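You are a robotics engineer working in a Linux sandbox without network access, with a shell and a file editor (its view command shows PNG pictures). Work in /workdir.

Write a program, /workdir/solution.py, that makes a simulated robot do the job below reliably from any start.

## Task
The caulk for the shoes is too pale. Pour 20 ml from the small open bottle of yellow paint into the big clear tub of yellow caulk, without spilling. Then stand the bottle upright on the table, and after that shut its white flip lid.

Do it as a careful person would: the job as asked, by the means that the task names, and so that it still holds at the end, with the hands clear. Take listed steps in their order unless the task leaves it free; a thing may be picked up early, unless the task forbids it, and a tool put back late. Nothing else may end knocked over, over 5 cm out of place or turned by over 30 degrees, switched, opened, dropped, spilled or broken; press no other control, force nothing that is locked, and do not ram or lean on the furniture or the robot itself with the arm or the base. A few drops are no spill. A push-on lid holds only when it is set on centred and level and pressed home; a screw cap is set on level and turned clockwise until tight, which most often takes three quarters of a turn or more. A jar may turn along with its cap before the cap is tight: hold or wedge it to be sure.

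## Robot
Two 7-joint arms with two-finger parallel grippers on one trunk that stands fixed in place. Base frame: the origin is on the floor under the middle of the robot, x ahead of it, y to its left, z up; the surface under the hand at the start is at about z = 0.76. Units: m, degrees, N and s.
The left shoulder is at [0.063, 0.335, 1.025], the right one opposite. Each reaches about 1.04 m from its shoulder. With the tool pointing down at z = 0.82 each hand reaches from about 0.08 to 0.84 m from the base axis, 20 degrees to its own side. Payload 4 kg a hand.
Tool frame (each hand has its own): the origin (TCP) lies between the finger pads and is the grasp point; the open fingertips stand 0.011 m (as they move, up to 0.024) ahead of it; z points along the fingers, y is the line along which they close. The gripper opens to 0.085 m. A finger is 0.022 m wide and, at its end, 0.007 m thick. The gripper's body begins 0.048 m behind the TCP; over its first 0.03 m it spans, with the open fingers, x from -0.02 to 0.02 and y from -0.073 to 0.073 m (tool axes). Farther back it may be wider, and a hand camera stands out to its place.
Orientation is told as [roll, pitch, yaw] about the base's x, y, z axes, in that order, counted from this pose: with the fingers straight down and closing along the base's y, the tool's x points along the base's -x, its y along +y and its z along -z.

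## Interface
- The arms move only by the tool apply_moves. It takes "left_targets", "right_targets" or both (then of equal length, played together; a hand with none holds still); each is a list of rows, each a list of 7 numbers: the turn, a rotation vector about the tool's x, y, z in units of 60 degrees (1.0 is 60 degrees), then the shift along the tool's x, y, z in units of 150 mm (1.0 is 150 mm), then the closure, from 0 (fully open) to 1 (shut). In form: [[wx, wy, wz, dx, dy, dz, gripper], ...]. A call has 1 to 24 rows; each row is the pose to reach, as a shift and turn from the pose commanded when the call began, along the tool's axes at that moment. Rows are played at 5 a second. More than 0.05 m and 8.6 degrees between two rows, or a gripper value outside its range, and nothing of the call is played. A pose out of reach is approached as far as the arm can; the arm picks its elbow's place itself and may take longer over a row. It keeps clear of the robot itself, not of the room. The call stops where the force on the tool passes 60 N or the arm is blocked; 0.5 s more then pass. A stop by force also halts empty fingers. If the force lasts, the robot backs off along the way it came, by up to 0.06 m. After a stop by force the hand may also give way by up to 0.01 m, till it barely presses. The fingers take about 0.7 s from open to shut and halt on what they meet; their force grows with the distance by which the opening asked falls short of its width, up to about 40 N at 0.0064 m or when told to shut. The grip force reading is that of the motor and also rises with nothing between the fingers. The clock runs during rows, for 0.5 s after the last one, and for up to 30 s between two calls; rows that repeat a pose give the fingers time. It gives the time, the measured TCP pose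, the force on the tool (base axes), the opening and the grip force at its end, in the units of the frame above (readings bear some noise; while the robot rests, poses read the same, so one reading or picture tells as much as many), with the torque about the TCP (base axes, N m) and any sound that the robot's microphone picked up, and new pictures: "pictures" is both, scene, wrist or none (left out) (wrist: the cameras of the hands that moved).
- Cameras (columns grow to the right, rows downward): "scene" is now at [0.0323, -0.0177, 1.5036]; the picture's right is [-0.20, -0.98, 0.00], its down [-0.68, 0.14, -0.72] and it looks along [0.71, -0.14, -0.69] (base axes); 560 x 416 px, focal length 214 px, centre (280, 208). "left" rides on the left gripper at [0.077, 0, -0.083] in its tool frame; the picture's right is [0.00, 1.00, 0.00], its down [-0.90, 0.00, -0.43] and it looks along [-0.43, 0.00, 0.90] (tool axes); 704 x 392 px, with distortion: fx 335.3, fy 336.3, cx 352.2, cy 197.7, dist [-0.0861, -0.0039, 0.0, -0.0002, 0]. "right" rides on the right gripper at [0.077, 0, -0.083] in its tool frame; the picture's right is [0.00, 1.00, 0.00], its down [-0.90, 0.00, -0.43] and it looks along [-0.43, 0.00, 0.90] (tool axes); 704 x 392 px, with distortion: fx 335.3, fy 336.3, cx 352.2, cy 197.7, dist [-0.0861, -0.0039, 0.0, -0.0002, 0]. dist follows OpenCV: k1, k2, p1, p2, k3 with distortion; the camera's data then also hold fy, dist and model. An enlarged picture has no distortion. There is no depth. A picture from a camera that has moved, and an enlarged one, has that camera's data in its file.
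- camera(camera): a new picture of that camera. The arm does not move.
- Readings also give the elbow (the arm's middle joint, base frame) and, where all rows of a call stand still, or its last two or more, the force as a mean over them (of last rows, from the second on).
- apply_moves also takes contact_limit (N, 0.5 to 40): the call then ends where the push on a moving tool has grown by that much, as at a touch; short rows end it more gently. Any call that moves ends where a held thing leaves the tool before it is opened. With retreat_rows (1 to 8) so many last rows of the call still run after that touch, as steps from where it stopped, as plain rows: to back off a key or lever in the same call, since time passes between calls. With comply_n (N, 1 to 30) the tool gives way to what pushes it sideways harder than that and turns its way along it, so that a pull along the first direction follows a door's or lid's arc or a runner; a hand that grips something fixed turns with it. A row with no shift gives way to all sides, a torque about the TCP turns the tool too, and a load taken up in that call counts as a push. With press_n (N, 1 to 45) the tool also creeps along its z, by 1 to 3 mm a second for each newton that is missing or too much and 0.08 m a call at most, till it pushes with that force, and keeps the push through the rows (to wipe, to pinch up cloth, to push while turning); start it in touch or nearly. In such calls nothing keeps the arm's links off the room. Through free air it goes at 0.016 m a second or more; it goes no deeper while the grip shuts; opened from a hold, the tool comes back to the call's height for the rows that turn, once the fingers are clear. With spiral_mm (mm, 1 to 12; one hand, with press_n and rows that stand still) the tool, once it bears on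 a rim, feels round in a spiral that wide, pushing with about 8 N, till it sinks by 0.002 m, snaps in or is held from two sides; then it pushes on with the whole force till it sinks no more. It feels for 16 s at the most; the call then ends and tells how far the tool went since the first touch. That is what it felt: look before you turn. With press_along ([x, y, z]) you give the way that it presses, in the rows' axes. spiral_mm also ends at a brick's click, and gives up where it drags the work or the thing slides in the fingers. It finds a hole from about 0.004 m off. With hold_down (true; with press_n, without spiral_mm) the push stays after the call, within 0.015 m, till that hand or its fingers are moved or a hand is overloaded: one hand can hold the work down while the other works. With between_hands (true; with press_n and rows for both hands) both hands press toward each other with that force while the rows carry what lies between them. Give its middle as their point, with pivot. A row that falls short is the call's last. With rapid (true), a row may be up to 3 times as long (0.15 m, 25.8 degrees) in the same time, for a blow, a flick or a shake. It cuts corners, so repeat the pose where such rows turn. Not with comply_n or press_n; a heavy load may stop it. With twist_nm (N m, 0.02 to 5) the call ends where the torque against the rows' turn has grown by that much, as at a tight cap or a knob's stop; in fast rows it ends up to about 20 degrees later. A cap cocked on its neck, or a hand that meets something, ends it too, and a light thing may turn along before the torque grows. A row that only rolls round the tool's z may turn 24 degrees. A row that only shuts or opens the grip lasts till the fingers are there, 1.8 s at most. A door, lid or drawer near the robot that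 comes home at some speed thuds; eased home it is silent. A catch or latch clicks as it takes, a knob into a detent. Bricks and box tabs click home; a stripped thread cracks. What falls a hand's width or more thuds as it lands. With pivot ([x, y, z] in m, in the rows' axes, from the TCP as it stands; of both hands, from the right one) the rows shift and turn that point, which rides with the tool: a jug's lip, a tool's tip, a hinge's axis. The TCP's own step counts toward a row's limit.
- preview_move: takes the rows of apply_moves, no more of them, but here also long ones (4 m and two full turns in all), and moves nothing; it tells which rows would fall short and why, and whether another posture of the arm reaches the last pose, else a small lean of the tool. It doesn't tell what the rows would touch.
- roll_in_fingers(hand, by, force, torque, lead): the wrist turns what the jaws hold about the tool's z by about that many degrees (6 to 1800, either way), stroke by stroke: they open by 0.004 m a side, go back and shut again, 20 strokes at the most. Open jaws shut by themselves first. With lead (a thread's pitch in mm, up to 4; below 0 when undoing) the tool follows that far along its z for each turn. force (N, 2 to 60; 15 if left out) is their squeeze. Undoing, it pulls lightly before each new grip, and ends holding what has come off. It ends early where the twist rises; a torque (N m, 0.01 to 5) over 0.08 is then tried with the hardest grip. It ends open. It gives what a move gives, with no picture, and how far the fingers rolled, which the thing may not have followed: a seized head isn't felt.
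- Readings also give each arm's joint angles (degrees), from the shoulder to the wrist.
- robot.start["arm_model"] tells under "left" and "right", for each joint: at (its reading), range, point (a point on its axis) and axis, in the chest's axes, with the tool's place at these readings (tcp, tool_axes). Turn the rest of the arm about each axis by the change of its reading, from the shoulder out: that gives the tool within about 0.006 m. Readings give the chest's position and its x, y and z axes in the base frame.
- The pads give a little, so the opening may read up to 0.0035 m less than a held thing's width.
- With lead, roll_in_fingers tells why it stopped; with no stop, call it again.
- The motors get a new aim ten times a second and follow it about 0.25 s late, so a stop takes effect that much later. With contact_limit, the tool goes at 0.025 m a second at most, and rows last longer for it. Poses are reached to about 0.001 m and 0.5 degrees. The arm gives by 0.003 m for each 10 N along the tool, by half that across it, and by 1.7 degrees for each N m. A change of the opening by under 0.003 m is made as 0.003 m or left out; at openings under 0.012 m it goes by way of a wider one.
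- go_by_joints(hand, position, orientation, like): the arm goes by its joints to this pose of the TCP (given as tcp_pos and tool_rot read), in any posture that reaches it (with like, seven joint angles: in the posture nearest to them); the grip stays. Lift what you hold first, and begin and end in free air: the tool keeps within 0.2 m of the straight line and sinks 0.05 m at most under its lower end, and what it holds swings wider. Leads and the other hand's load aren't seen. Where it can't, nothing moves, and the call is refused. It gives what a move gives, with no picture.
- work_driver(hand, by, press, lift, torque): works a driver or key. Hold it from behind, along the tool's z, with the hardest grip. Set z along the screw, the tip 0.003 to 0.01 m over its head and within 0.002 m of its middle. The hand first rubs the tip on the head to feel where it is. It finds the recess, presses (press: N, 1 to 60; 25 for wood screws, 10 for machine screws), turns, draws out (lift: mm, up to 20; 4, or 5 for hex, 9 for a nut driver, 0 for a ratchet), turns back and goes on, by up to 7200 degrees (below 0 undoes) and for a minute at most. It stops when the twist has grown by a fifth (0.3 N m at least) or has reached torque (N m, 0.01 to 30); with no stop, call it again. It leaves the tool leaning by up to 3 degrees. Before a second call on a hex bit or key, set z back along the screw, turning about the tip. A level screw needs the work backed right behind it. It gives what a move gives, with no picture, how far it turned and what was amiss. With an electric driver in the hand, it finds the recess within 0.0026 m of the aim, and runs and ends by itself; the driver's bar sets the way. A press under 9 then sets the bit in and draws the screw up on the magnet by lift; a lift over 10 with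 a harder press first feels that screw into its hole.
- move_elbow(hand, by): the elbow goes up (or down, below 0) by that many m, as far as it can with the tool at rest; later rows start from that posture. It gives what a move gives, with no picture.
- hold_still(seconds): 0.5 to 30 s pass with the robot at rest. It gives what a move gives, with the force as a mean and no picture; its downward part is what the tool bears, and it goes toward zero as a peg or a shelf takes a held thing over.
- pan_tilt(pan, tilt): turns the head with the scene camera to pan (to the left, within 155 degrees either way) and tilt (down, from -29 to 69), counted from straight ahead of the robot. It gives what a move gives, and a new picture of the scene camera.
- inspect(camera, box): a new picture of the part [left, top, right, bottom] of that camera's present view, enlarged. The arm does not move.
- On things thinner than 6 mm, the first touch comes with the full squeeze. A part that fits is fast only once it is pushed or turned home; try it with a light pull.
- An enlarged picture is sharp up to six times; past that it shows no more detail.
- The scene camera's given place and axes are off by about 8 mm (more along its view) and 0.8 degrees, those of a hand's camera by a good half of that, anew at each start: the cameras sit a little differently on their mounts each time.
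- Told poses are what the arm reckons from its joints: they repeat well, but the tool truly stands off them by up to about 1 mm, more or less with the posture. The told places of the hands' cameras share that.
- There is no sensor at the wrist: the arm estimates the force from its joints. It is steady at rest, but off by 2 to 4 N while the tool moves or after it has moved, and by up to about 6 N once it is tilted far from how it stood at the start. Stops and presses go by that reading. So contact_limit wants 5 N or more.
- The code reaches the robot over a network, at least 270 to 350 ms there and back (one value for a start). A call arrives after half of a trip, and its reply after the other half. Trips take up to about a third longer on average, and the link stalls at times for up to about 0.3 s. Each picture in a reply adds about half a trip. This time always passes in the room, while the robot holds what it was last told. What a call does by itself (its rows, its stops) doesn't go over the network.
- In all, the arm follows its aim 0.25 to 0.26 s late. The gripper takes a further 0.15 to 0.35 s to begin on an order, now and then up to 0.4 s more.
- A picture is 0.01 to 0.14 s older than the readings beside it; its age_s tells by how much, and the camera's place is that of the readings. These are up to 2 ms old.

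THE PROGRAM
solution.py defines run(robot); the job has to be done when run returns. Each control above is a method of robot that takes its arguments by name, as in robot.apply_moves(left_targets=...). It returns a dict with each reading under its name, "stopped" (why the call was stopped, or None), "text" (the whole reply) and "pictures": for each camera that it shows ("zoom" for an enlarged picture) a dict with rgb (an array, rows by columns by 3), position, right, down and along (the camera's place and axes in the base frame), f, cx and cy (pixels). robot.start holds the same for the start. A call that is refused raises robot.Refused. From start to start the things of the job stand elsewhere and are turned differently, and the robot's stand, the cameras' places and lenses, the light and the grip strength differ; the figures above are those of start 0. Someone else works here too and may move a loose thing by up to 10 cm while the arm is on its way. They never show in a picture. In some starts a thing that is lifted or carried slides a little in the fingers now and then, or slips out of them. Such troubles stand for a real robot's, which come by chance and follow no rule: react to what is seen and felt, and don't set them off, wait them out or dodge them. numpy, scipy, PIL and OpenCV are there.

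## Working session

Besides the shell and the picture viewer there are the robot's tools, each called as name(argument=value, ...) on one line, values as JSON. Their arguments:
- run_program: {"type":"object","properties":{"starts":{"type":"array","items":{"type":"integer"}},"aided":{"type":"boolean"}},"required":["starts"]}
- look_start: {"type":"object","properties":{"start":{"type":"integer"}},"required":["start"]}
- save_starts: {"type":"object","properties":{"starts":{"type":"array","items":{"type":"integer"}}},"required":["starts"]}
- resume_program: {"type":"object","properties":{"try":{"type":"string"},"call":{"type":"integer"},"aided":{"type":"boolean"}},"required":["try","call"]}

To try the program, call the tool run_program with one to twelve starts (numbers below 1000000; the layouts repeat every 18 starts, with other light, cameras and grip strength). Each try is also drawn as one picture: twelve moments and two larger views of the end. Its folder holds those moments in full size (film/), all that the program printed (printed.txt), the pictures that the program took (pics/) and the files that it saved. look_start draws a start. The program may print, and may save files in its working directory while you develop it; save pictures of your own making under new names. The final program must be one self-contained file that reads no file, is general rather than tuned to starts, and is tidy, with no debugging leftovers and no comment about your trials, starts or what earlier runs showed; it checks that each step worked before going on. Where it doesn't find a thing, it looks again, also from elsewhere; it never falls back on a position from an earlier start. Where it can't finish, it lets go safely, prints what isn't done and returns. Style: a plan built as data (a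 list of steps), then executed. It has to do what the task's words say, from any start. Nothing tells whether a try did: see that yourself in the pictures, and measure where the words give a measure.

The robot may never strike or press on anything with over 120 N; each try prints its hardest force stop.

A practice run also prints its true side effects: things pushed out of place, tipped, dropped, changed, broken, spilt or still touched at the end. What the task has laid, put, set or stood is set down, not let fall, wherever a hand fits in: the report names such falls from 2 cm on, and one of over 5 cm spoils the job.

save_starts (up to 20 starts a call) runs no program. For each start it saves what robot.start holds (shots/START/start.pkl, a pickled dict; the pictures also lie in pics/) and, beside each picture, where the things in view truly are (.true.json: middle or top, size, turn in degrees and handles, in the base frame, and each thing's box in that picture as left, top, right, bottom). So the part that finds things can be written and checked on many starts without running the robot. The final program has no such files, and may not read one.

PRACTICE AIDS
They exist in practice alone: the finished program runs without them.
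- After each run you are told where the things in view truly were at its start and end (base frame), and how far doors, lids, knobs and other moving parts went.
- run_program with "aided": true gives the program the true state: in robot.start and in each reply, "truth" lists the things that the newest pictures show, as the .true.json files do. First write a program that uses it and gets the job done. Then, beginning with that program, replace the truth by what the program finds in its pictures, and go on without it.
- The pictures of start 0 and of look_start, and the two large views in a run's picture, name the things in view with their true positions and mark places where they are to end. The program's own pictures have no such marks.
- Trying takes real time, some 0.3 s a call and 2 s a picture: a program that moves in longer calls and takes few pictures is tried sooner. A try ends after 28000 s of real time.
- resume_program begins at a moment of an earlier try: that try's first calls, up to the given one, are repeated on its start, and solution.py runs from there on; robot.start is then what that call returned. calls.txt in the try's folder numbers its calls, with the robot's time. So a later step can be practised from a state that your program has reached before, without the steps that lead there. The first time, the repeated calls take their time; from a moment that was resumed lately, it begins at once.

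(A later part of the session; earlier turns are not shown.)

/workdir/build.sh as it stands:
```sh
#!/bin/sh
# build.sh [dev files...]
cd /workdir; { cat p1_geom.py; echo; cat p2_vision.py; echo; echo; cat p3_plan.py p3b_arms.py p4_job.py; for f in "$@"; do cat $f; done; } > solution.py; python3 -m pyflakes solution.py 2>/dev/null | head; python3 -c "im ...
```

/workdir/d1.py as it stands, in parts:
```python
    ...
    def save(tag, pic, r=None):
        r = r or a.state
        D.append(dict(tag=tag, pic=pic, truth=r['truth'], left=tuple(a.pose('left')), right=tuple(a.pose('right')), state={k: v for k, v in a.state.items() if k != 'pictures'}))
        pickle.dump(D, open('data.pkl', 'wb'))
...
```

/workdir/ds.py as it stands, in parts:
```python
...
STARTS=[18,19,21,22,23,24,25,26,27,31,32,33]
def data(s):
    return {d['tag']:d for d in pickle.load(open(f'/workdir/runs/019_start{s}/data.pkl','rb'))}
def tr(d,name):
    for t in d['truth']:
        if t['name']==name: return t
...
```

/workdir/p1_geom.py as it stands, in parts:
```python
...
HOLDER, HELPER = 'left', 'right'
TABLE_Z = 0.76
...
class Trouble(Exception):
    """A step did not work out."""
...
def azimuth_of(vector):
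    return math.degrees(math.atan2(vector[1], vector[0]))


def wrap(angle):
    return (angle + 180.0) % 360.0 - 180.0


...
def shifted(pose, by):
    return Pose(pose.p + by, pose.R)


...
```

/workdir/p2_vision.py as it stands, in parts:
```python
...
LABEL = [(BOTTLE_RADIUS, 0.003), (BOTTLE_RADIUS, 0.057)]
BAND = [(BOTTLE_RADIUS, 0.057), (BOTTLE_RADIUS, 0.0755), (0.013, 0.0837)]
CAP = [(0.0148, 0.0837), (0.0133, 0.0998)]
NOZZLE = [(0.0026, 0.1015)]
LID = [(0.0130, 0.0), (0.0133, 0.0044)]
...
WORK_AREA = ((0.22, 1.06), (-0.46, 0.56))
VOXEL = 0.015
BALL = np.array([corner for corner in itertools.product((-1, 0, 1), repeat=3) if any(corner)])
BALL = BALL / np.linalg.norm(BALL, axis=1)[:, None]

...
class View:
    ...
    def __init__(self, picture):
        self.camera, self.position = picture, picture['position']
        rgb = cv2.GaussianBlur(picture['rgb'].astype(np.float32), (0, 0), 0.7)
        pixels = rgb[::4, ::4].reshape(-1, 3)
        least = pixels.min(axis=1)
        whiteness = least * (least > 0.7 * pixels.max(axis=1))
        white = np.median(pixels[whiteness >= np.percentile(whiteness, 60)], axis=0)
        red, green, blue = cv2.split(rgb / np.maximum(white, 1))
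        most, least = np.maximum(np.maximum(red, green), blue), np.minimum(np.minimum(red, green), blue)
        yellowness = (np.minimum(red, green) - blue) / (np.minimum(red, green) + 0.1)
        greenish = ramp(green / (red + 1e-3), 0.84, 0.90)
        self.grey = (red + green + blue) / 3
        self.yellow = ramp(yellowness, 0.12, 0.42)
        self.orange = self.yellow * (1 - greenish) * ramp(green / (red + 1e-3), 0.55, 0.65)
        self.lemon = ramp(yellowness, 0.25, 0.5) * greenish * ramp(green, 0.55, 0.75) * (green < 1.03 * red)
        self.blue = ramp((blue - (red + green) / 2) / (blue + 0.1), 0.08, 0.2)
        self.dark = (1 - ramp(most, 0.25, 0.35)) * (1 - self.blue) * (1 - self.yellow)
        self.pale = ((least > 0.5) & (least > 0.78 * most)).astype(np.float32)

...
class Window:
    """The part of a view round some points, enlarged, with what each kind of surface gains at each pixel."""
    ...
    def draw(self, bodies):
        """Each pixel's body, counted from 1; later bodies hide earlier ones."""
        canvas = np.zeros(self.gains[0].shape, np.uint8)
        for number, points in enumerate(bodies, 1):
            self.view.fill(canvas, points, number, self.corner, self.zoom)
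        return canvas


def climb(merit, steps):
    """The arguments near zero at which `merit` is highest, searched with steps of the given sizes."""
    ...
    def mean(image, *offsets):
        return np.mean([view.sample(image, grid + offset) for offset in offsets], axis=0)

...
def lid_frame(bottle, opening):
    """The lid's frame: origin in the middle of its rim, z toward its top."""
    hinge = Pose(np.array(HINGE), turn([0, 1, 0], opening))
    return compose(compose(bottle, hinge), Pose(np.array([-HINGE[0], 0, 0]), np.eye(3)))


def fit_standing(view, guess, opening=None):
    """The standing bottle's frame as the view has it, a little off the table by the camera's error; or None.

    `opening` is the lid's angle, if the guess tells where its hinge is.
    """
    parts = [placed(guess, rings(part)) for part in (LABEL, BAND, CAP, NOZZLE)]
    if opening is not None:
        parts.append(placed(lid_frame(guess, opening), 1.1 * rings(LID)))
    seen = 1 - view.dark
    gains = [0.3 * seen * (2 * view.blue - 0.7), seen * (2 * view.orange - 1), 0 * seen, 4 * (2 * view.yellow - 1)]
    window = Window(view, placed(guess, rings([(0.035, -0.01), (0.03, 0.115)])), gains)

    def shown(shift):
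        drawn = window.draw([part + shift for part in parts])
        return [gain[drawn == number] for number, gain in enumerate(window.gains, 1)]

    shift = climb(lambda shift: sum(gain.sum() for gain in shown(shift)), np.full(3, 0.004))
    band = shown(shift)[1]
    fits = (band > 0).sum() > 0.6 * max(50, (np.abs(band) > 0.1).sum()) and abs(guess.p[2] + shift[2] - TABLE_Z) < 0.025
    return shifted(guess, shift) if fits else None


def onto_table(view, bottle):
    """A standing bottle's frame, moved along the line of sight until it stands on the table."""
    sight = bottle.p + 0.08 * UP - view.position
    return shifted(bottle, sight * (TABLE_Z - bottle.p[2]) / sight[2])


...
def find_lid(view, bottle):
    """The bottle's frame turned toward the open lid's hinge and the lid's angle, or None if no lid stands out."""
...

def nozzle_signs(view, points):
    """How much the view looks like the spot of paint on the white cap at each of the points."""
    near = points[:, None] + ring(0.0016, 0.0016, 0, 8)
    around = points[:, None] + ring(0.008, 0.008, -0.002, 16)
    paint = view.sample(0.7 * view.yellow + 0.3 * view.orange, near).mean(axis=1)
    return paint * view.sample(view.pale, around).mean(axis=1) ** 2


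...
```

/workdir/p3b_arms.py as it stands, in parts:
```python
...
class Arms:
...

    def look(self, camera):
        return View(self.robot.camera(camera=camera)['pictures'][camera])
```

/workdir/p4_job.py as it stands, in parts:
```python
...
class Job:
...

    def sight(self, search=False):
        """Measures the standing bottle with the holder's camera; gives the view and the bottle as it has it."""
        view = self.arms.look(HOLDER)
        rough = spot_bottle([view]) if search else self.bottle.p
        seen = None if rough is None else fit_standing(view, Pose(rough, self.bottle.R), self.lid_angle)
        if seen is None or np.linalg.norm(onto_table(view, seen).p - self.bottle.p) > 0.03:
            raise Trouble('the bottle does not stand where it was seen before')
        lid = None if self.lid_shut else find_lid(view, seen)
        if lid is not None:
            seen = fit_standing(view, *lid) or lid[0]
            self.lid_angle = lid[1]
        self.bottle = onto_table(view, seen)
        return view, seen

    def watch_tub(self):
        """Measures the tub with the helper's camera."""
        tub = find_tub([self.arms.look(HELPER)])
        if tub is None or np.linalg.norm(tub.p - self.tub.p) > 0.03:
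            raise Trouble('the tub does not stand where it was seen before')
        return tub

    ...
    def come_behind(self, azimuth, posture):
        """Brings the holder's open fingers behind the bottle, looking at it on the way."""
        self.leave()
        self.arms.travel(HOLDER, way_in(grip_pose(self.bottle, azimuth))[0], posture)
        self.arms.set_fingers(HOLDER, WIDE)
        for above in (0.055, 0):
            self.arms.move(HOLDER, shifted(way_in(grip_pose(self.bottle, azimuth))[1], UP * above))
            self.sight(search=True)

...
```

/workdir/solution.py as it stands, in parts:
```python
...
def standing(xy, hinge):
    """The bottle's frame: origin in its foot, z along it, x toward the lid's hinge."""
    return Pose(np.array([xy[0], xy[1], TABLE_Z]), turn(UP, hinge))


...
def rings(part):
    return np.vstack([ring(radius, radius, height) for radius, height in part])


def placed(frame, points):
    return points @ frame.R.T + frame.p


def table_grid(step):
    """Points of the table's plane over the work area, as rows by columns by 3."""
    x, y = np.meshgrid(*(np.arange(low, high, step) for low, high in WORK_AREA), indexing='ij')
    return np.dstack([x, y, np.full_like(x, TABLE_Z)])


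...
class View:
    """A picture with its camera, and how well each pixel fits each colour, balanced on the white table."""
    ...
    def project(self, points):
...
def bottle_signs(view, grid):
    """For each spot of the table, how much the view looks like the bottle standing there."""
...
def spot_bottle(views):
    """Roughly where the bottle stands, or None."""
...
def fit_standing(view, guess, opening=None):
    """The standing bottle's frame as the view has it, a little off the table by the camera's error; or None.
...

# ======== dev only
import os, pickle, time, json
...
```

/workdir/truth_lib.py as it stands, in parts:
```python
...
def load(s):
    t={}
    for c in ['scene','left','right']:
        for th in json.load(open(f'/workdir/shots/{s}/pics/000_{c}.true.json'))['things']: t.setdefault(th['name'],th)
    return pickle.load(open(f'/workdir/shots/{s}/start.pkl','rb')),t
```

```bash
cd /workdir && head -12 runs/022_start36/log.txt; head -20 runs/022_start36/calls.txt | cut -c1-200; ls runs/022_start36/pics | head -30; cat ds.py; cat mont.py
```

```text
survey t 0-30 wall 92 cpu 0.5 bottle [0.724 0.072] 0 None true ([0.724, 0.074, 0.811], 106.0, 0) around None w None
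   pick see the lid -70 ease 1.00 of 1
see_lid t 30-37 wall 24 cpu 0.1 bottle [0.724 0.072] 0 None true ([0.724, 0.074, 0.811], 106.0, 0) around None w None
survey t 42-53 wall 38 cpu 0.4 bottle [0.724 0.072] 0 None true ([0.724, 0.074, 0.811], 106.0, 0) around None w None
   pick see the lid -70 ease 1.00 of 1
see_lid t 53-60 wall 24 cpu 0.1 bottle [0.724 0.072] 0 None true ([0.724, 0.074, 0.811], 106.0, 0) around None w None
survey t 64-75 wall 38 cpu 0.4 bottle [0.724 0.072] 0 None true ([0.724, 0.074, 0.811], 106.0, 0) around None w None
   pick see the lid -70 ease 1.00 of 1
see_lid t 75-82 wall 22 cpu 0.1 bottle [0.724 0.072] 0 None true ([0.724, 0.074, 0.811], 106.0, 0) around None w None
survey t 87-97 wall 35 cpu 0.4 bottle [0.724 0.072] 0 None true ([0.724, 0.074, 0.811], 106.0, 0) around None w None
   pick see the lid -70 ease 1.00 of 1
see_lid t 97-104 wall 21 cpu 0.1 bottle [0.724 0.072] 0 None true ([0.724, 0.074, 0.811], 106.0, 0) around None w None
1 11.6 s go_by_joints
2 11.9 s camera
3 23.9 s go_by_joints
4 24.3 s camera
5 28.2 s go_by_joints
6 28.6 s camera
7 30.2 s pan_tilt
8 33.7 s go_by_joints
9 35.1 s apply_moves
10 37.0 s apply_moves
11 37.4 s camera
12 38.7 s apply_moves
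13 40.5 s apply_moves
14 42.0 s apply_moves
15 43.1 s go_by_joints
16 43.4 s camera
17 46.6 s go_by_joints
18 46.9 s camera
19 50.8 s go_by_joints
20 51.1 s camera
000_left.json
000_left.png
000_right.json
000_right.png
000_scene.json
000_scene.png
003_right.json
003_right.png
006_left.json
006_left.png
008_left.json
008_left.png
009_scene.json
009_scene.png
014_left.json
014_left.png
020_right.json
020_right.png
022_left.json
022_left.png
025_left.json
025_left.png
026_scene.json
026_scene.png
031_left.json
031_left.png
037_right.json
037_right.png
039_left.json
039_left.png
import pickle,glob,numpy as np
from PIL import Image, ImageDraw
STARTS=[18,19,21,22,23,24,25,26,27,31,32,33]
def data(s):
    return {d['tag']:d for d in pickle.load(open(f'/workdir/runs/019_start{s}/data.pkl','rb'))}
def tr(d,name):
    for t in d['truth']:
        if t['name']==name: return t
def montage(ims,cols,out,scale=1.0,labels=None):
    ims=[Image.fromarray(np.ascontiguousarray(i).astype(np.uint8)).convert('RGB') for i in ims]
    w=int(max(i.width for i in ims)*scale);h=int(max(i.height for i in ims)*scale)
    W=Image.new('RGB',(w*cols,h*((len(ims)+cols-1)//cols)))
    for k,i in enumerate(ims):
        i=i.resize((int(i.width*scale),int(i.height*scale)),Image.LANCZOS)
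        if labels: ImageDraw.Draw(i).text((3,3),str(labels[k]),fill=(255,0,0))
        W.paste(i,(w*(k%cols),h*(k//cols)))
    W.save(out)
import sys
from PIL import Image, ImageDraw
out,cols,scale=sys.argv[1],int(sys.argv[2]),float(sys.argv[3])
ims=[Image.open(f).convert('RGB') for f in sys.argv[4:]]
w=int(max(i.width for i in ims)*scale);h=int(max(i.height for i in ims)*scale)
W=Image.new('RGB',(w*cols,h*((len(ims)+cols-1)//cols)))
for k,i in enumerate(ims):
    i=i.resize((int(i.width*scale),int(i.height*scale)),Image.LANCZOS)
    ImageDraw.Draw(i).text((3,3),'/'.join(sys.argv[4+k].split('/')[-3::2]),fill=(255,0,0))
    W.paste(i,(w*(k%cols),h*(k//cols)))
W.save(out)
```

```bash
cd /workdir && P=runs/022_start36/pics; python3 mont.py /tmp/m.png 2 0.9 $P/003_right.png $P/006_left.png $P/008_left.png $P/014_left.png
```

```text
(no output)
```

View /tmp/m.png

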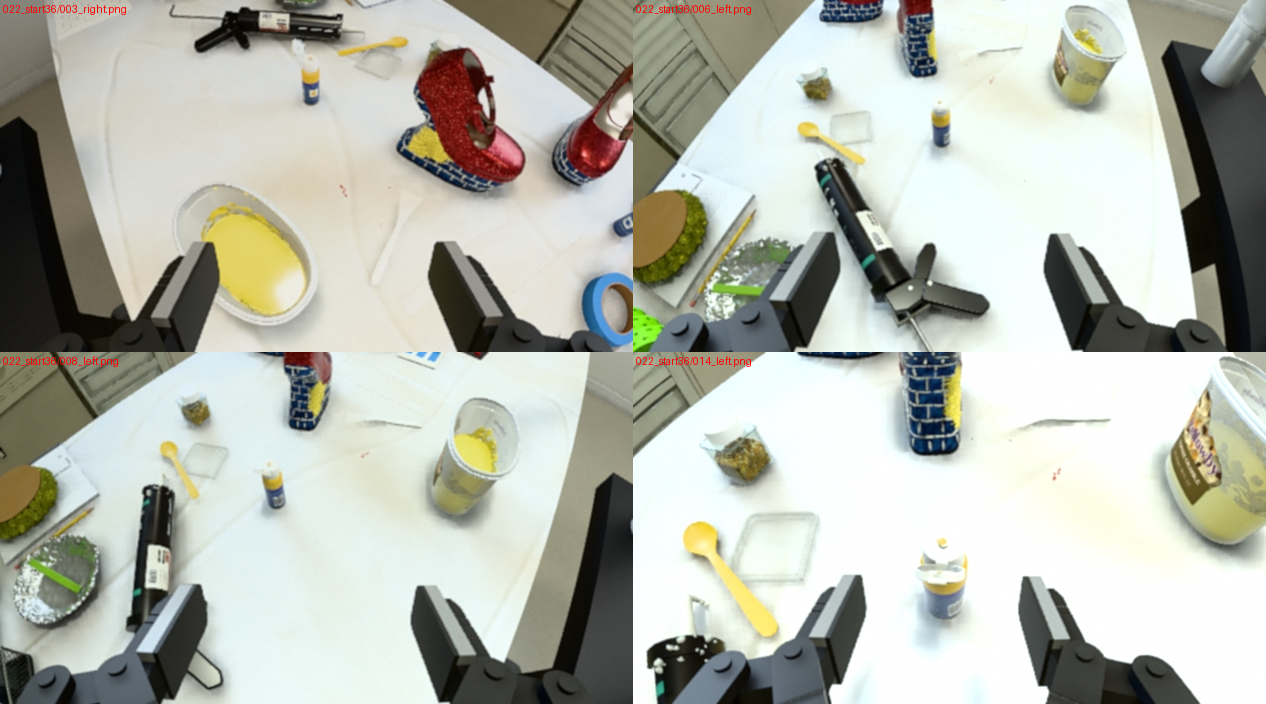

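```bash
cd /workdir && cat runs/022_start36/pics/014_left.json; cat > rv.py <<'E'
# load a run's picture as a View
import json,numpy as np
from PIL import Image, ImageDraw
exec(open('/workdir/solution.py').read().split('# ======== dev only')[0])
def pic(path):
    j=json.load(open(path.replace('.png','.json'))); j={k:(np.array(v) if isinstance(v,list) else v) for k,v in j.items()}
    j['rgb']=np.array(Image.open(path).convert('RGB')); return j
def view(path): return View(pic(path))
def crop(v,pts,z=4,extra=()):
    w=v.project(pts); lo=np.maximum(w.min(0).astype(int),0); hi=w.max(0).astype(int)
    ims=[v.camera['rgb']]+[np.dstack([np.clip(e*255,0,255).astype(np.uint8)]*3) for e in extra]
    return np.hstack([cv2.resize(i[lo[1]:hi[1],lo[0]:hi[0]],None,fx=z,fy=z,interpolation=cv2.INTER_CUBIC) for i in ims])
E
cat > t16.py <<'E'
from rv import *
v=view('runs/022_start36/pics/014_left.png')
r=spot_bottle([v]); print(r)
g=standing([0.724,0.074],106)
print(bottle_signs(v,table_grid(0.004)).max())
print(fit_standing(v,g), fit_standing(v,g,128))
Image.fromarray(crop(v,placed(g,rings([(0.04,-0.01),(0.04,0.13)])),3,[v.orange,v.blue,v.yellow,v.pale])).save('/tmp/m.png')
E
python3 t16.py
```

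```text
{"position": [0.6907, 0.1643, 1.0153], "right": [-0.9408, -0.3388, 0.0017], "down": [-0.2803, 0.7756, -0.5655], "along": [0.1903, -0.5327, -0.8247], "f": 335.3, "cx": 352.2, "cy": 197.7, "fy": 336.3, "dist": [-0.0861, -0.0039, 0.0, -0.0002, 0], "model": "radial", "age_s": 0.112}None
0.33429712
None None
```

View /tmp/m.png

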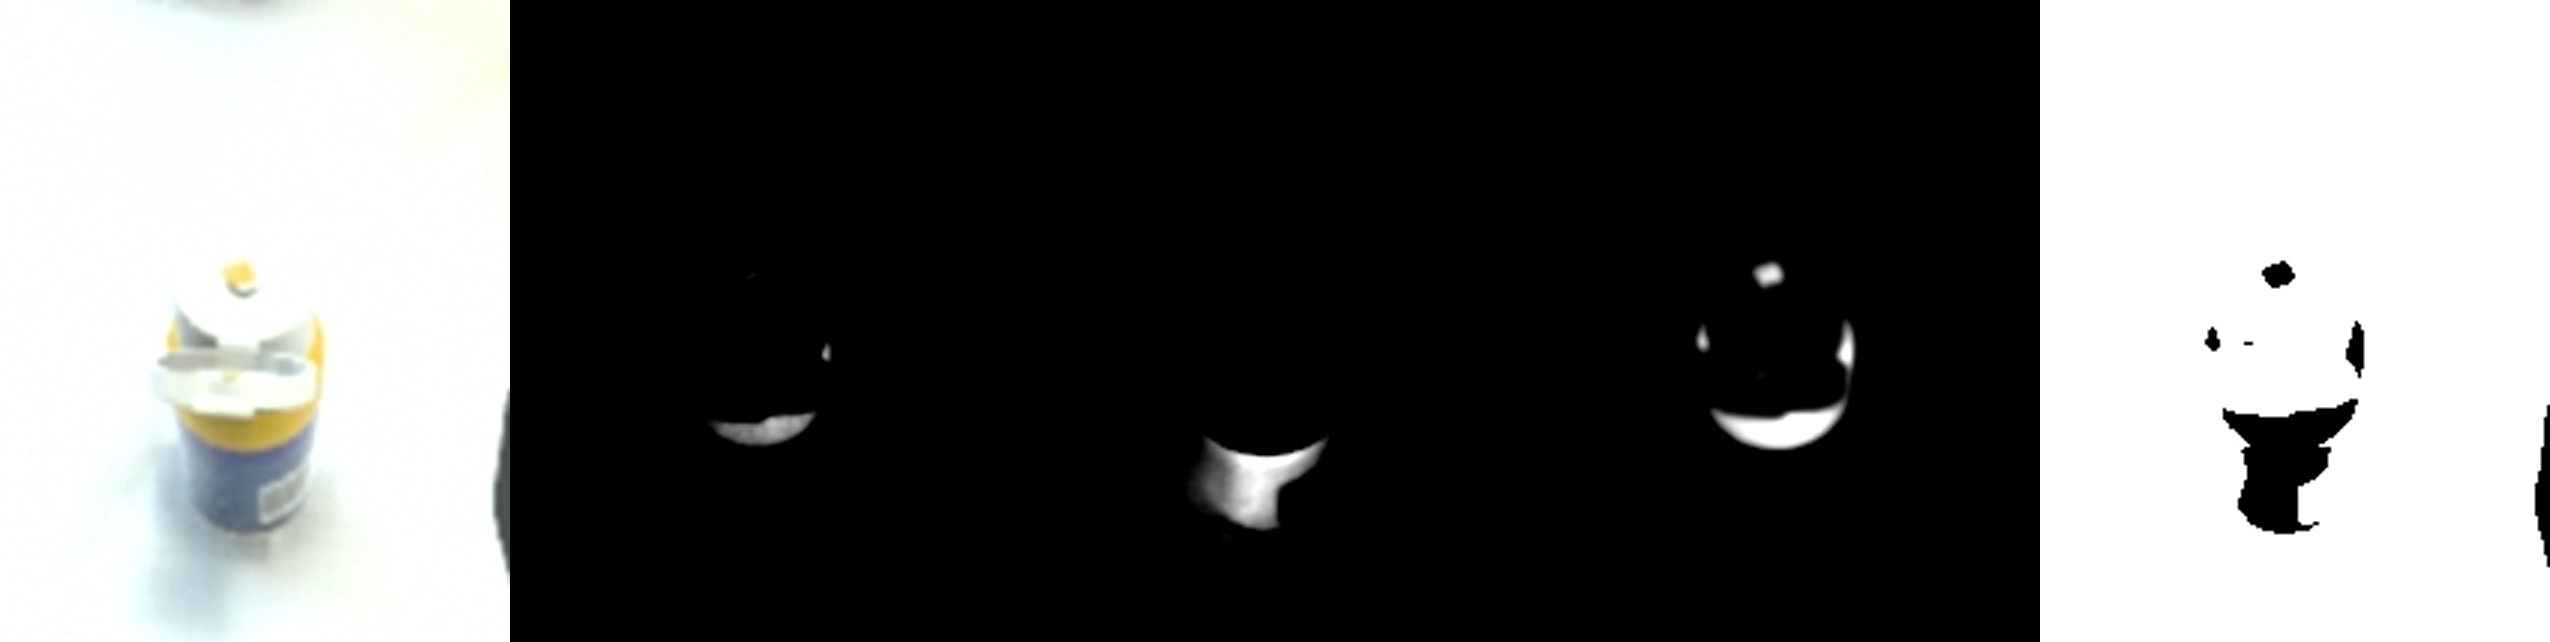

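```bash
cd /workdir && python3 - <<'E'
import glob,json,numpy as np
from PIL import Image
for f in sorted(glob.glob('runs/022_start36/pics/*left.png'))[:14]:
    a=np.array(Image.open(f).convert('RGB')).astype(float); j=json.load(open(f[:-3]+'json'))
    print(f[-12:],np.round(j['position'],2),a.mean().round(),np.median(a.reshape(-1,3),0),(a.min(2)>=253).mean().round(2), (a[130:260,234:470]).mean().round())
from ds import *
for s in STARTS:
    D=data(s); print(s,[(k,int(np.median(d['pic']['rgb'])),round((d['pic']['rgb'].max(2)>=254).mean(),2)) for k,d in D.items() if k in('survey_left','ready','above','high','around','grip','held')])
print(list(D))
E
```

```text
000_left.png [0.28 0.13 1.24] 185.0 [227. 237. 227.] 0.0 246.0
006_left.png [0.63 0.43 1.21] 172.0 [199. 210. 198.] 0.0 232.0
008_left.png [0.49 0.29 1.21] 175.0 [214. 225. 213.] 0.0 229.0
014_left.png [0.69 0.16 1.02] 213.0 [250. 254. 253.] 0.35 250.0
022_left.png [0.63 0.43 1.21] 170.0 [197. 207. 196.] 0.0 230.0
025_left.png [0.49 0.29 1.21] 193.0 [243. 253. 242.] 0.36 250.0
031_left.png [0.69 0.16 1.01] 207.0 [238. 249. 240.] 0.04 244.0
039_left.png [0.63 0.43 1.21] 176.0 [206. 217. 205.] 0.13 237.0
042_left.png [0.49 0.29 1.21] 195.0 [248. 254. 247.] 0.43 251.0
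048_left.png [0.69 0.16 1.01] 205.0 [235. 246. 238.] 0.02 243.0
056_left.png [0.63 0.43 1.21] 180.0 [213. 224. 212.] 0.3 240.0
059_left.png [0.49 0.29 1.21] 185.0 [226. 238. 225.] 0.0 242.0
065_left.png [0.69 0.16 1.01] 202.0 [232. 243. 235.] 0.0 239.0
073_left.png [0.63 0.43 1.21] 165.0 [191. 201. 190.] 0.0 222.0
18 [('survey_left', 201, np.float64(0.0)), ('high', 203, np.float64(0.0)), ('ready', 205, np.float64(0.0))]
19 [('survey_left', 210, np.float64(0.18)), ('high', 221, np.float64(0.26)), ('ready', 229, np.float64(0.17))]
21 [('survey_left', 173, np.float64(0.0)), ('high', 173, np.float64(0.0)), ('ready', 150, np.float64(0.0))]
22 [('survey_left', 203, np.float64(0.0)), ('high', 203, np.float64(0.0)), ('ready', 209, np.float64(0.0))]
23 [('survey_left', 214, np.float64(0.12)), ('high', 198, np.float64(0.01)), ('ready', 204, np.float64(0.0))]
24 [('survey_left', 203, np.float64(0.01)), ('high', 225, np.float64(0.2)), ('ready', 239, np.float64(0.33))]
25 [('survey_left', 184, np.float64(0.0)), ('high', 203, np.float64(0.1)), ('ready', 241, np.float64(0.32))]
26 [('survey_left', 174, np.float64(0.0)), ('high', 184, np.float64(0.0)), ('ready', 190, np.float64(0.01))]
27 [('survey_left', 175, np.float64(0.0)), ('high', 232, np.float64(0.31)), ('ready', 212, np.float64(0.0))]
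31 [('survey_left', 190, np.float64(0.0)), ('high', 197, np.float64(0.0)), ('ready', 226, np.float64(0.03))]
32 [('survey_left', 225, np.float64(0.38)), ('high', 232, np.float64(0.37)), ('ready', 247, np.float64(0.45))]
33 [('survey_left', 205, np.float64(0.08)), ('high', 236, np.float64(0.43)), ('ready', 218, np.float64(0.13))]
['start_scene', 'start_left', 'start_right', 'survey_left', 'survey_right', 'survey_scene', 'watch', 'high', 'mid', 'mid_zoom', 'ready', 'at', 'shut', 'reshut', 'lifted', 'over', 'watch2', 'back']
```

```bash
cd /workdir && cat > solution.py <<'E'
import numpy as np
def run(robot):
    def m(p): 
        a=p['rgb']; return int(np.median(a[...,1])), round(float((a.max(2)>=254).mean()),2)
    print([m(robot.camera(camera='left')['pictures']['left']) for _ in range(10)])
    o=[]
    for _ in range(6):
        robot.hold_still(seconds=2); o.append(m(robot.camera(camera='left')['pictures']['left']))
    print(o)
    print([m(robot.inspect(camera='left',box=[270,160,430,320])['pictures']['zoom']) for _ in range(3)])
    print([m(robot.camera(camera='left')['pictures']['left']) for _ in range(2)])
E
```

```text
(no output)
```

resume_program(try="022_start36", call=10)

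```text
start 36: the program ran to its end; ended at 65 s after 27 calls; force stops 0; side effects: none; picture: runs/023_start36/film.png
truly, at the start (base frame, m): paint bottle middle [0.724, 0.074, 0.811], turned 16.0 degrees; ice cream tub middle [0.473, -0.16, 0.828], turned 104.0 degrees; craft table top [0.76, -0.025, 0.76], turned -90.0 degrees; flip lid middle [0.717, 0.099, 0.872], turned to 128.0 degrees (shut 0.0, open 150.0); plastic spatula middle [0.67, -0.233, 0.764], turned 27.0 degrees
truly, at the end (base frame, m): paint bottle middle [0.724, 0.074, 0.811], turned 16.0 degrees; ice cream tub middle [0.473, -0.16, 0.828], turned 104.0 degrees; craft table top [0.76, -0.025, 0.76], turned -90.0 degrees; flip lid middle [0.717, 0.099, 0.872], turned to 128.0 degrees (shut 0.0, open 150.0); half-used caulk cartridge middle [0.834, 0.255, 0.788], turned -44.0 degrees; caulking gun middle [0.751, 0.285, 0.782], turned -43.0 degrees; gun trigger middle [0.693, 0.315, 0.779], turned to -0.0 degrees (shut 0.0, open 42.0); clear square lid middle [0.91, 0.08, 0.763], turned -68.0 degrees; plunger rod middle [0.712, 0.373, 0.789], slid to 0.1072 (shut 0.0, open 0.2); plastic spoon middle [0.933, 0.125, 0.766], turned -20.0 degrees; jar cap middle [1.017, -0.002, 0.825], turned -88.0 degrees; caulked platform shoe middle [0.841, -0.187, 0.866], turned -66.0 degrees; shoe strap middle [0.845, -0.196, 0.892], turned to -58.0 degrees (shut -58.0, open 70.0); square bead jar middle [1.017, -0.002, 0.794], turned -88.0 degrees; plastic spatula middle [0.67, -0.233, 0.764], turned 27.0 degrees; foil dish middle [0.92, 0.408, 0.773], turned -90.0 degrees
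truly, parts that move: flip lid turns from 0 (shut) to 150 (open) degrees: 128 at the start, 128 to 128 on the way, 128 at the end; shoe strap turns from -58 (shut) to 70 (open) degrees: -58 at the start, -58 to -58 on the way, -58 at the end; release tab turns from 0 (shut) to 10 (open) degrees: -0 at the start, -0 to -0 on the way, -0 at the end; plunger rod slides from 0 (shut) to 200 (open) mm: 107.2 at the start, 107.2 to 107.2 on the way, 107.2 at the end; gun trigger turns from 0 (shut) to 42 (open) degrees: -0 at the start, -0 to -0 on the way, -0 at the end
[(247, 0.33), (241, 0.13), (239, 0.09), (235, 0.03), (254, 0.53), (234, 0.02), (242, 0.17), (247, 0.34), (253, 0.49), (254, 0.61)]
[(226, 0.0), (247, 0.33), (254, 0.62), (245, 0.28), (253, 0.49), (241, 0.13)]
[(254, 0.61), (254, 0.54), (233, 0.0)]
[(234, 0.01), (248, 0.36)]
```

```bash
cd /workdir && cat t7.py; echo ------; cat t11.py; echo -----; cat t14.py | head -30
```

```text
from ds import *
import time
for f in ('p1_geom.py','p2_vision.py','p3_plan.py'): exec(open(f).read())
ims=[]
for s in STARTS[:8]:
    D=data(s); V={k:View(d['pic']) for k,d in D.items()}
    b=tr(D['ready'],'paint bottle'); B=np.array([*b['centre'][:2],0.76]); t=tr(D['watch'],'ice cream tub')
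    t0=time.time()
    sv=[V[k] for k in ('survey_left','survey_right','survey_scene')]
    grid=table_grid(0.004); signs=[bottle_signs(v,grid) for v in sv]; near=np.linalg.norm(grid-B,axis=2)<0.035
    o=f'{s} '+' '.join('%.2f/%.2f'%(g[near].max(),g[~near].max()) for g in signs)
    T=find_tub(sv); o+=f" tub {((T.p[:2]-t['centre'][:2])*1000).round()} {wrap(2*(azimuth_of(T.R[:,0])-t['yaw']))/2:.0f}"
    for k in ():
        p=place_bottle(V[k],B+[0.006,-0.005,0])
        if p is not None:
            h,sg=find_hinge([(V[k],p)]); far=sg[np.abs(wrap(np.arange(-180,180,4)-h))>30].max()
            o+=f" |{k} h{wrap(h-b['yaw']-90):.0f} {sg.max():.2f}/{far:.2f}"
        else: o+=f' |{k} None'
    C=Clutter(); K={h:Kinematics(D['start_left']['state'],h) for h in ('left','right')}
    for k in ('start_left','start_right','start_scene','survey_left','survey_right','survey_scene','watch','high'):
        bl=[arm_balls(*K[h].forward(np.radians(D[k]['state'][h+'_joint angles']))[:2]) for h in K]
        C.add(V[k],(np.vstack([x[0] for x in bl]),np.concatenate([x[1] for x in bl])))
    P=C.points(np.vstack([tub_points(T),B[None]]))
    o+=' %.1fs '%(time.time()-t0)
    im=np.full((500,500,3),255,np.uint8); px=lambda p:(int((0.56-p[1])*490),int((1.1-p[0])*490))
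    for p in C.ground[~C.table()]: cv2.circle(im,px(p),2,(200,200,255),-1)
    for p in P[np.argsort(P[:,2])]: cv2.circle(im,px(p),4,tuple(int(c) for c in cv2.applyColorMap(np.uint8([[(p[2]-0.76)/0.27*255]]),cv2.COLORMAP_JET)[0,0][::-1]),-1)
    for th in D['survey_scene']['truth']+D['survey_left']['truth']+D['survey_right']['truth']:
        if 'size' in th and 'centre' in th:
            cv2.polylines(im,[np.array([px(q) for q in placed(standing(th['centre'],th['yaw']),np.array([[a*th['size'][0]/2,c*th['size'][1]/2,0] for a,c in((1,1),(1,-1),(-1,-1),(-1,1))]))])],True,(0,0,0),1)
    ims.append(im)
    print(o,'%.1fs'%(time.time()-t0))
montage(ims,4,'pics/m1.png',0.8,STARTS)
------
from ds import *
import time
for f in ('p1_geom.py','p2_vision.py','p3_plan.py'): exec(open(f).read())
for s in STARTS:
    D=data(s); d=D['reshut']; b=tr(d,'paint bottle'); tool=Pose(*d['left']); v=View(d['pic'])
    g=standing(b['centre'],b['yaw']+90)
    f=fit_standing(v,g,128)
    f0=fit_held(v,tool,f); held0=compose(invert(tool),g); h0=compose(invert(tool),f0)
    o=f"{s} lean0 {lean_of(f0):.0f}"
    for k in ('lifted','over','back','trouble'):
        if k not in D: continue
        d=D[k]; b=tr(d,'paint bottle'); tool=Pose(*d['left']); t0=time.time()
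        h=fit_held(View(d['pic']),tool,compose(tool,h0))
        if h is None: o+=f' |{k} None'; continue
        w=compose(compose(h,invert(h0)),held0); e=placed(w,UP*0.051)-b['centre']
        o+=f" |{k} {(e*1000).round().astype(int)} {lean_of(w):.0f}/{b['tilt']}"
    print('\n    ',o,'%.2f'%(time.time()-t0))
-----
from ds import *
exec(open('solution.py').read().split('# ======== dev only')[0])
D=data(18); K=Kinematics(D['start_left']['state'],'right'); room=Room([-UP])
H=list(range(-55,-230,-20))
print('hinge',H)
for xy in ((0.45,0.05),(0.45,0.18),(0.55,0.0),(0.55,0.13),(0.55,0.25),(0.65,0.0),(0.65,0.13)):
    o=''
    for h in H:
        o+=' '+'/'.join('%3.0f'%max(0,100*best_posture(K,room,[at_height(st[0],TRAVEL_Z),*st],True)[0]) for st in (lid_stroke(standing(xy,h),d) for d in (55,65)))
    print(xy,o)
class R: Refused=Exception
for s in (18,21,22,26):
    D=data(s); r=R(); r.start=dict(D['start_left']['state'],pictures={c:D['start_'+c]['pic'] for c in('scene','left','right')})
    j=Job(r); j.arms.state=D['survey_scene']['state']; V=[View(D['survey_'+c]['pic']) for c in('scene','left','right')]; j.map(V)
    j.tub=find_tub(V); foot=spot_bottle(V); j.bottle=standing(foot,0); j.clutter.forget(np.vstack([tub_points(j.tub),foot]))
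    room=j.room_of('left'); o=''
    for az in (-55,-70,-85,-100):
        P=through(way_in(grip_pose(j.bottle,az)),0.02,9); best=None
        for p in P:
            c,rr=hand_balls(p); d,i=room.tree.query(c); k=(d-rr).argmin()
            if best is None or (d-rr)[k]<best[0]: best=((d-rr)[k],k,room.tree.data[i[k]])
        o+=f' |{az}: {best[0]*1000:.0f} ball{best[1]} {best[2].round(2)}'
    print(s,foot.round(2),o)
```

```bash
cd /workdir && python3 - <<'E'
s=open('p2_vision.py').read()
old=s[s.index("        pixels = rgb[::4, ::4]"):s.index("        red, green, blue = cv2.split")]
new='''        pixels = rgb[::4, ::4].reshape(-1, 3)
        least, most = pixels.min(axis=1), pixels.max(axis=1)
        white = (least > 0.7 * most) & (least > 0.6 * np.percentile(least, 90)) & (most < BURNT_OUT)
        white = np.median(pixels[white & (least >= np.median(least[white]))], axis=0)
'''
s=s.replace(old,new)
s=s.replace("VOXEL = 0.015\n","VOXEL = 0.015\nBURNT_OUT = 251\n")
old=s[s.index("def fit_standing("):s.index("def onto_table")]
new='''def fit_standing(view, guess, opening):
    """The standing bottle's frame as the view has it, and the share of its band that shows where it should.

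    `opening` is the lid's angle, if the guess tells where its hinge is, else None.
    """
    parts = [placed(guess, rings(part)) for part in (LABEL, BAND, CAP, NOZZLE)]
    if opening is not None:
        parts.append(placed(lid_frame(guess, opening), 1.1 * rings(LID)))
    seen = 1 - view.dark
    gains = [0.3 * seen * (2 * view.blue - 0.7), seen * (2 * view.orange - 1), 0 * seen, 4 * (2 * view.yellow - 1)]
    if opening is None:
        gains[1] = np.maximum(gains[1], -0.3)
    window = Window(view, placed(guess, rings([(0.042, -0.01), (0.038, 0.115)])), gains)

    def shown(shift):
        drawn = window.draw([part + shift for part in parts])
        return [gain[drawn == number] for number, gain in enumerate(window.gains, 1)]

    def merit(shift):
        return sum(gain.sum() for gain in shown(shift))

    first = np.array(max(itertools.product(*[np.arange(-0.016, 0.017, 0.004)] * 2, [0]), key=merit))
    shift = first + climb(lambda change: merit(first + change), np.full(3, 0.003))
    band = shown(shift)[1]
    on_table = abs(guess.p[2] + shift[2] - TABLE_Z) < 0.025
    return shifted(guess, shift), on_table * (band > 0).sum() / max(50, (np.abs(band) > 0.1).sum())


'''
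s=s.replace(old,new)
new='''def find_standing(view, guess, opening):
    """The frame of the bottle that stands near the guess and its lid's angle, if known; or None.

    The frame lies a little off the table, by the camera's error.
    """
    seen, share = fit_standing(view, guess, opening)
    lid = None if opening == 0 else find_lid(view, seen)
    if lid is not None:
        seen, opening = lid
        seen, share = fit_standing(view, seen, opening)
    return (seen, opening) if share > (0.3 if opening is None else 0.6) else None


def nozzle_signs('''
s=s.replace("def nozzle_signs(",new,1)
open('p2_vision.py','w').write(s)
s=open('p4_job.py').read()
old=s[s.index("    def sight("):s.index("    def watch_tub")]
new='''    def sight(self):
        """Measures the standing bottle with the holder's camera; gives the view and the bottle as it has it."""
        for _ in range(2):
            view = self.arms.look(HOLDER)
            found = find_standing(view, self.bottle, self.lid_angle)
            if found is not None:
                seen, self.lid_angle = found
                self.bottle = onto_table(view, seen)
                return view, seen
        raise Trouble('the bottle does not stand where it was seen before')

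'''
s=s.replace(old,new).replace("sight(search=True)","sight()")
open('p4_job.py','w').write(s)
s=open('p3b_arms.py').read()
old=s[s.index("    def look("):]
new='''    def look(self, camera):
        """A view from a camera; where much of it is burnt out, the best exposed of a few."""
        def burnt(picture):
            return (picture['rgb'].max(axis=2) >= BURNT_OUT).mean()

        pictures = []
        while len(pictures) < 4 and all(burnt(picture) > 0.15 for picture in pictures):
            pictures.append(self.robot.camera(camera=camera)['pictures'][camera])
        return View(min(pictures, key=burnt))

'''
s=s.replace(old,new)
open('p3b_arms.py','w').write(s)
E
./build.sh dev_common.py dev_nopour.py
cat > t16.py <<'E'
from rv import *
from ds import *
import time,glob
rng=np.random.default_rng(0)
def one(v,B,h,op):
    g=standing(B[:2]+rng.uniform(-0.01,0.01,2),0 if op is None else h+rng.uniform(-15,15)); t0=time.time()
    f=find_standing(v,g,op)
    if f is None: return 'None'
    b=onto_table(v,f[0]); e=(b.p[:2]-B[:2])*1000; sh=fit_standing(v,f[0],f[1])[1]
    return f"{e[0]:.0f},{e[1]:.0f} h{wrap(azimuth_of(b.R[:,0])-h):.0f} {f[1]} {sh:.2f}"
for f in sorted(glob.glob('runs/022_start36/pics/*left.png')+glob.glob('runs/023_start36/pics/*left.png')):
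    v=view(f)
    if v.position[2]<1.05: print(f[-24:],round((v.camera['rgb'].max(2)>=251).mean(),2),one(v,np.array([0.724,0.074]),106,None),'|',one(v,np.array([0.724,0.074]),106,128))
for s in STARTS:
    D=data(s); o=str(s)
    for k in('mid','ready','at','reshut'):
        b=tr(D[k],'paint bottle'); o+=' |'+one(View(D[k]['pic']),np.array(b['centre']),b['yaw']+90,None if k in('mid','ready') else 128)
    print(o)
E
time python3 t16.py
```

```text
tart36/pics/014_left.png 0.64 4,1 h2 128 0.69 | 4,1 h9 128 0.70
tart36/pics/031_left.png 0.49 None | 4,1 h-1 128 0.66
tart36/pics/048_left.png 0.41 3,1 h-106 None 0.31 | 3,1 h2 128 0.80
tart36/pics/065_left.png 0.29 4,1 h2 128 0.75 | 4,0 h-1 128 0.70
tart36/pics/082_left.png 0.64 None | 4,1 h-1 128 0.68
tart36/pics/097_left.png 0.56 3,1 h-1 128 0.68 | 3,1 h-1 128 0.69
tart36/pics/113_left.png 0.52 None | 3,1 h-1 128 0.67
tart36/pics/129_left.png 0.63 None | 3,1 h2 128 0.69
tart36/pics/016_left.png 0.43 4,1 h2 128 0.77 | 3,1 h2 128 0.78
tart36/pics/017_left.png 0.25 None | 3,1 h2 128 0.80
tart36/pics/018_left.png 0.18 4,1 h-106 None 0.30 | 4,1 h2 128 0.77
tart36/pics/019_left.png 0.07 None | 3,1 h2 128 0.78
tart36/pics/020_left.png 0.59 None | 4,1 h2 128 0.69
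tart36/pics/021_left.png 0.05 None | 3,1 h2 128 0.76
tart36/pics/022_left.png 0.28 3,1 h2 128 0.77 | None
tart36/pics/023_left.png 0.44 None | 3,1 h2 128 0.76
tart36/pics/024_left.png 0.55 4,1 h2 128 0.69 | 4,1 h2 128 0.69
tart36/pics/025_left.png 0.63 4,1 h2 128 0.69 | 4,1 h2 128 0.72
tart36/pics/028_left.png 0.0 None | 3,1 h2 128 0.76
tart36/pics/031_left.png 0.44 None | 3,1 h2 128 0.76
tart36/pics/033_left.png 0.64 None | 3,1 h2 128 0.67
tart36/pics/036_left.png 0.38 None | 3,0 h2 128 0.77
tart36/pics/038_left.png 0.55 None | 4,1 h8 128 0.65
tart36/pics/041_left.png 0.24 4,1 h-106 None 0.32 | 4,1 h2 128 0.78
tart36/pics/045_left.png 0.04 3,1 h2 128 0.76 | 3,1 h2 128 0.80
tart36/pics/046_left.png 0.47 None | 4,1 h2 128 0.72
18 |-2,-2 h2 128 0.92 |-2,-4 h-1 128 0.95 |-3,1 h2 128 0.96 |-4,0 h1 128 0.99
19 |-1,-4 h0 128 0.98 |-0,-4 h0 128 0.97 |None |-0,-5 h3 139 0.81
21 |3,-5 h0 128 0.98 |3,-4 h3 128 0.96 |None |3,-5 h-1 128 0.93
22 |1,0 h4 128 0.97 |2,-2 h4 128 0.96 |2,1 h1 128 0.85 |None
23 |-4,-3 h0 128 0.98 |-4,-5 h0 128 0.98 |None |None
24 |-2,2 h4 128 0.97 |-2,3 h1 128 0.97 |-2,1 h1 128 0.83 |-2,1 h4 128 0.83
25 |-4,-0 h0 128 0.95 |-4,-1 h3 128 0.93 |-5,-0 h3 128 0.76 |None
26 |4,-1 h-1 128 0.95 |4,1 h-1 128 0.95 |None |4,-2 h1 128 0.95
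27 |3,0 h0 128 0.95 |3,-0 h0 128 0.94 |3,1 h3 128 0.89 |None
31 |0,-2 h1 128 0.98 |1,-3 h1 128 0.98 |0,-1 h1 139 0.86 |-0,-1 h-2 128 0.89
32 |-1,-6 h12 128 0.85 |-2,-6 h-3 128 0.89 |None |-2,-4 h3 128 1.00
33 |8,0 h3 128 0.97 |8,1 h0 128 0.95 |None |6,-1 h3 128 0.80
real	0m18.528s
user	0m18.387s
sys	0m0.212s
```

```bash
cd /workdir && cat > t17.py <<'E'
from rv import *
from ds import *
rng=np.random.default_rng(0)
for s in STARTS:
    D=data(s); o=str(s)
    for k in('at','reshut'):
      b=tr(D[k],'paint bottle'); v=View(D[k]['pic']); B=np.array([*b['centre'][:2],0.76])
      for i in range(2):
        g=standing(B[:2]+rng.uniform(-0.01,0.01,2)*i,b['yaw']+90)
        f,sh=fit_standing(v,g,128); o+=f" |{((f.p-B)*1000).round().astype(int)} {sh:.2f}"
    print(o)
E
python3 t17.py
```

```text
18 |[-4  2  5] 0.92 |[-4  4  8] 0.96 |[-5  4  8] 0.97 |[-5  4  8] 0.97
19 |[-12  21  17] 0.00 |[ 1 -8 -5] 0.85 |[-14  19  16] 0.00 |[ 1 -7 -5] 0.81
21 |[ 2 23 17] 0.00 |[ 3 -9 -6] 0.84 |[ 3 -8 -5] 0.93 |[ 3 -8 -5] 0.93
22 |[1 4 5] 0.85 |[1 3 5] 0.86 |[1 3 5] 0.85 |[1 3 5] 0.85
23 |[-5 -4 -1] 0.81 |[-5 -4 -1] 0.81 |[-5 -4 -1] 0.82 |[-5 -4 -1] 0.82
24 |[ 0 -2 -7] 0.83 |[ 0 -1 -7] 0.83 |[-16  18   8] 0.00 |[-15  18   6] 0.00
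25 |[-5  0  2] 0.77 |[-5  1  3] 0.77 |[-5  1  2] 0.79 |[-5  2  4] 0.79
26 |[-11  22  18] 0.00 |[ 6 -4 -6] 0.92 |[-12  23  19] 0.00 |[-12  22  17] 0.00
27 |[-11  18   0] 0.00 |[3 1 0] 0.85 |[-13  16   3] 0.00 |[2 1 1] 0.92
31 |[0 0 1] 0.86 |[0 0 1] 0.86 |[0 0 1] 0.89 |[0 0 1] 0.89
32 |[-16  12   1] 0.00 |[-2 -3  1] 0.94 |[-3 -4  1] 0.99 |[-3 -4  1] 0.99
33 |[-1 21  7] 0.00 |[-1 21  6] 0.00 |[-1 19  1] 0.00 |[-1 20  5] 0.00
```

```bash
cd /workdir && python3 - <<'E'
s=open('p2_vision.py').read()
s=s.replace("""    first = np.array(max(itertools.product(*[np.arange(-0.016, 0.017, 0.004)] * 2, [0]), key=merit))
""","""    steps = np.arange(-0.015, 0.016, 0.003)
    first = max((right * view.camera['right'] + down * view.camera['down'] for right in steps for down in steps),
                key=lambda shift: sum(np.maximum(gain, 0).sum() for gain in shown(shift)))
""").replace("""    def merit(shift):
        return sum(gain.sum() for gain in shown(shift))

    steps""","    steps").replace("climb(lambda change: merit(first + change), np.full(3, 0.003))\n    band","climb(lambda change: sum(gain.sum() for gain in shown(first + change)), np.full(3, 0.003))\n    band")
open('p2_vision.py','w').write(s)
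E
./build.sh dev_common.py dev_nopour.py; python3 t17.py; python3 t16.py
```

```text
18 |[-4  4  8] 0.96 |[-2 -2 -2] 0.00 |[-5  4  9] 0.96 |[-5  4  8] 0.96
19 |[ 0 -8 -5] 0.85 |[ 0 -8 -5] 0.85 |[ 1 -7 -5] 0.81 |[ 1 -7 -6] 0.81
21 |[ 3 -9 -6] 0.84 |[ 3 -9 -6] 0.83 |[ 3 -8 -5] 0.94 |[ 3 -8 -4] 0.93
22 |[1 4 5] 0.85 |[1 3 5] 0.86 |[1 3 5] 0.85 |[1 3 5] 0.85
23 |[-5 -4 -1] 0.81 |[-5 -4 -1] 0.81 |[-5 -4 -1] 0.82 |[-5 -4 -1] 0.82
24 |[ 0 -2 -7] 0.83 |[ 0 -1 -7] 0.82 |[-1 -1 -6] 0.83 |[-1 -1 -6] 0.83
25 |[-5  0  2] 0.77 |[-5  1  3] 0.77 |[-5  1  3] 0.79 |[-5  2  4] 0.79
26 |[ 6 -4 -6] 0.92 |[ 6 -4 -6] 0.92 |[ 5 -4 -5] 0.95 |[ 5 -4 -5] 0.95
27 |[3 1 0] 0.84 |[3 1 0] 0.84 |[2 1 1] 0.88 |[2 2 3] 0.82
31 |[0 0 1] 0.86 |[0 0 1] 0.86 |[0 0 1] 0.89 |[0 0 1] 0.89
32 |[-2 -4  1] 0.94 |[-2 -4  1] 0.95 |[-3 -3  2] 0.93 |[-3 -2  4] 0.91
33 |[ 7 -4 -7] 0.79 |[ 7 -4 -6] 0.79 |[ 7 -3 -6] 0.80 |[ 7 -3 -6] 0.81
tart36/pics/014_left.png 0.64 None | 3,1 h2 128 0.72
tart36/pics/031_left.png 0.49 4,1 h5 128 0.74 | 4,1 h-1 128 0.66
tart36/pics/048_left.png 0.41 3,1 h2 128 0.80 | 3,1 h2 128 0.80
tart36/pics/065_left.png 0.29 None | 4,0 h-1 128 0.73
tart36/pics/082_left.png 0.64 3,1 h-1 128 0.70 | 4,0 h-1 128 0.66
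tart36/pics/097_left.png 0.56 3,1 h2 128 0.71 | 4,1 h-1 128 0.68
tart36/pics/113_left.png 0.52 3,1 h5 128 0.69 | 4,1 h-1 128 0.67
tart36/pics/129_left.png 0.63 3,1 h2 128 0.67 | 3,1 h2 128 0.67
tart36/pics/016_left.png 0.43 3,1 h2 128 0.77 | 3,1 h2 128 0.77
tart36/pics/017_left.png 0.25 3,1 h2 128 0.80 | 3,1 h2 128 0.82
tart36/pics/018_left.png 0.18 3,1 h-106 None 0.31 | 3,1 h2 128 0.77
tart36/pics/019_left.png 0.07 3,1 h-106 None 0.30 | 3,1 h2 128 0.78
tart36/pics/020_left.png 0.59 None | 4,1 h2 128 0.72
tart36/pics/021_left.png 0.05 3,1 h-106 None 0.30 | 3,1 h2 128 0.76
tart36/pics/022_left.png 0.28 None | 3,1 h2 128 0.80
tart36/pics/023_left.png 0.44 None | 3,1 h2 128 0.76
tart36/pics/024_left.png 0.55 4,1 h2 128 0.69 | 4,1 h2 128 0.68
tart36/pics/025_left.png 0.63 None | 3,1 h2 128 0.72
tart36/pics/028_left.png 0.0 3,1 h2 128 0.78 | 4,1 h2 128 0.76
tart36/pics/031_left.png 0.44 3,1 h2 128 0.76 | 4,0 h-1 128 0.69
tart36/pics/033_left.png 0.64 None | 3,1 h2 128 0.72
tart36/pics/036_left.png 0.38 3,1 h2 128 0.78 | 3,1 h2 128 0.78
tart36/pics/038_left.png 0.55 3,1 h2 128 0.69 | 3,1 h2 128 0.71
tart36/pics/041_left.png 0.24 None | 3,1 h2 128 0.80
tart36/pics/045_left.png 0.04 4,1 h2 128 0.76 | 3,1 h2 128 0.77
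tart36/pics/046_left.png 0.47 None | 4,1 h2 128 0.72
18 |-4,1 h20 56 0.85 |-2,-4 h2 128 0.95 |-3,1 h2 128 0.96 |-4,0 h1 128 0.98
19 |-1,-4 h0 128 0.97 |-0,-4 h0 128 0.96 |-1,-5 h3 139 0.84 |-0,-5 h-3 128 0.81
21 |3,-4 h0 128 0.99 |3,-4 h3 128 0.97 |3,-6 h126 128 0.84 |3,-5 h-1 128 0.93
22 |1,0 h4 128 0.97 |2,-2 h4 128 0.96 |2,2 h1 128 0.85 |1,1 h2 116 0.85
23 |-4,-4 h0 128 0.96 |-4,-5 h0 128 0.98 |-5,-4 h-3 128 0.81 |-4,-4 h1 139 0.82
24 |-2,2 h4 128 0.97 |-2,3 h4 128 0.97 |-2,1 h1 128 0.83 |-2,1 h4 128 0.83
25 |-4,-0 h0 139 0.95 |-4,-1 h0 128 0.92 |-5,-0 h0 128 0.77 |-5,0 h-0 139 0.79
26 |4,-0 h-4 150 0.95 |4,1 h-4 139 0.95 |4,-1 h2 128 0.92 |4,-2 h1 128 0.95
27 |3,0 h0 128 0.97 |3,-0 h0 128 0.95 |3,1 h3 128 0.89 |None
31 |1,-2 h1 128 0.99 |1,-4 h1 128 0.98 |0,-1 h1 139 0.86 |-0,-1 h1 139 0.89
32 |-1,-6 h12 128 0.85 |-2,-6 h-3 128 0.90 |-2,-4 h3 128 1.00 |-2,-4 h3 128 1.00
33 |8,0 h0 128 0.96 |8,1 h6 150 0.95 |7,-1 h3 128 0.79 |6,-1 h3 128 0.80
```

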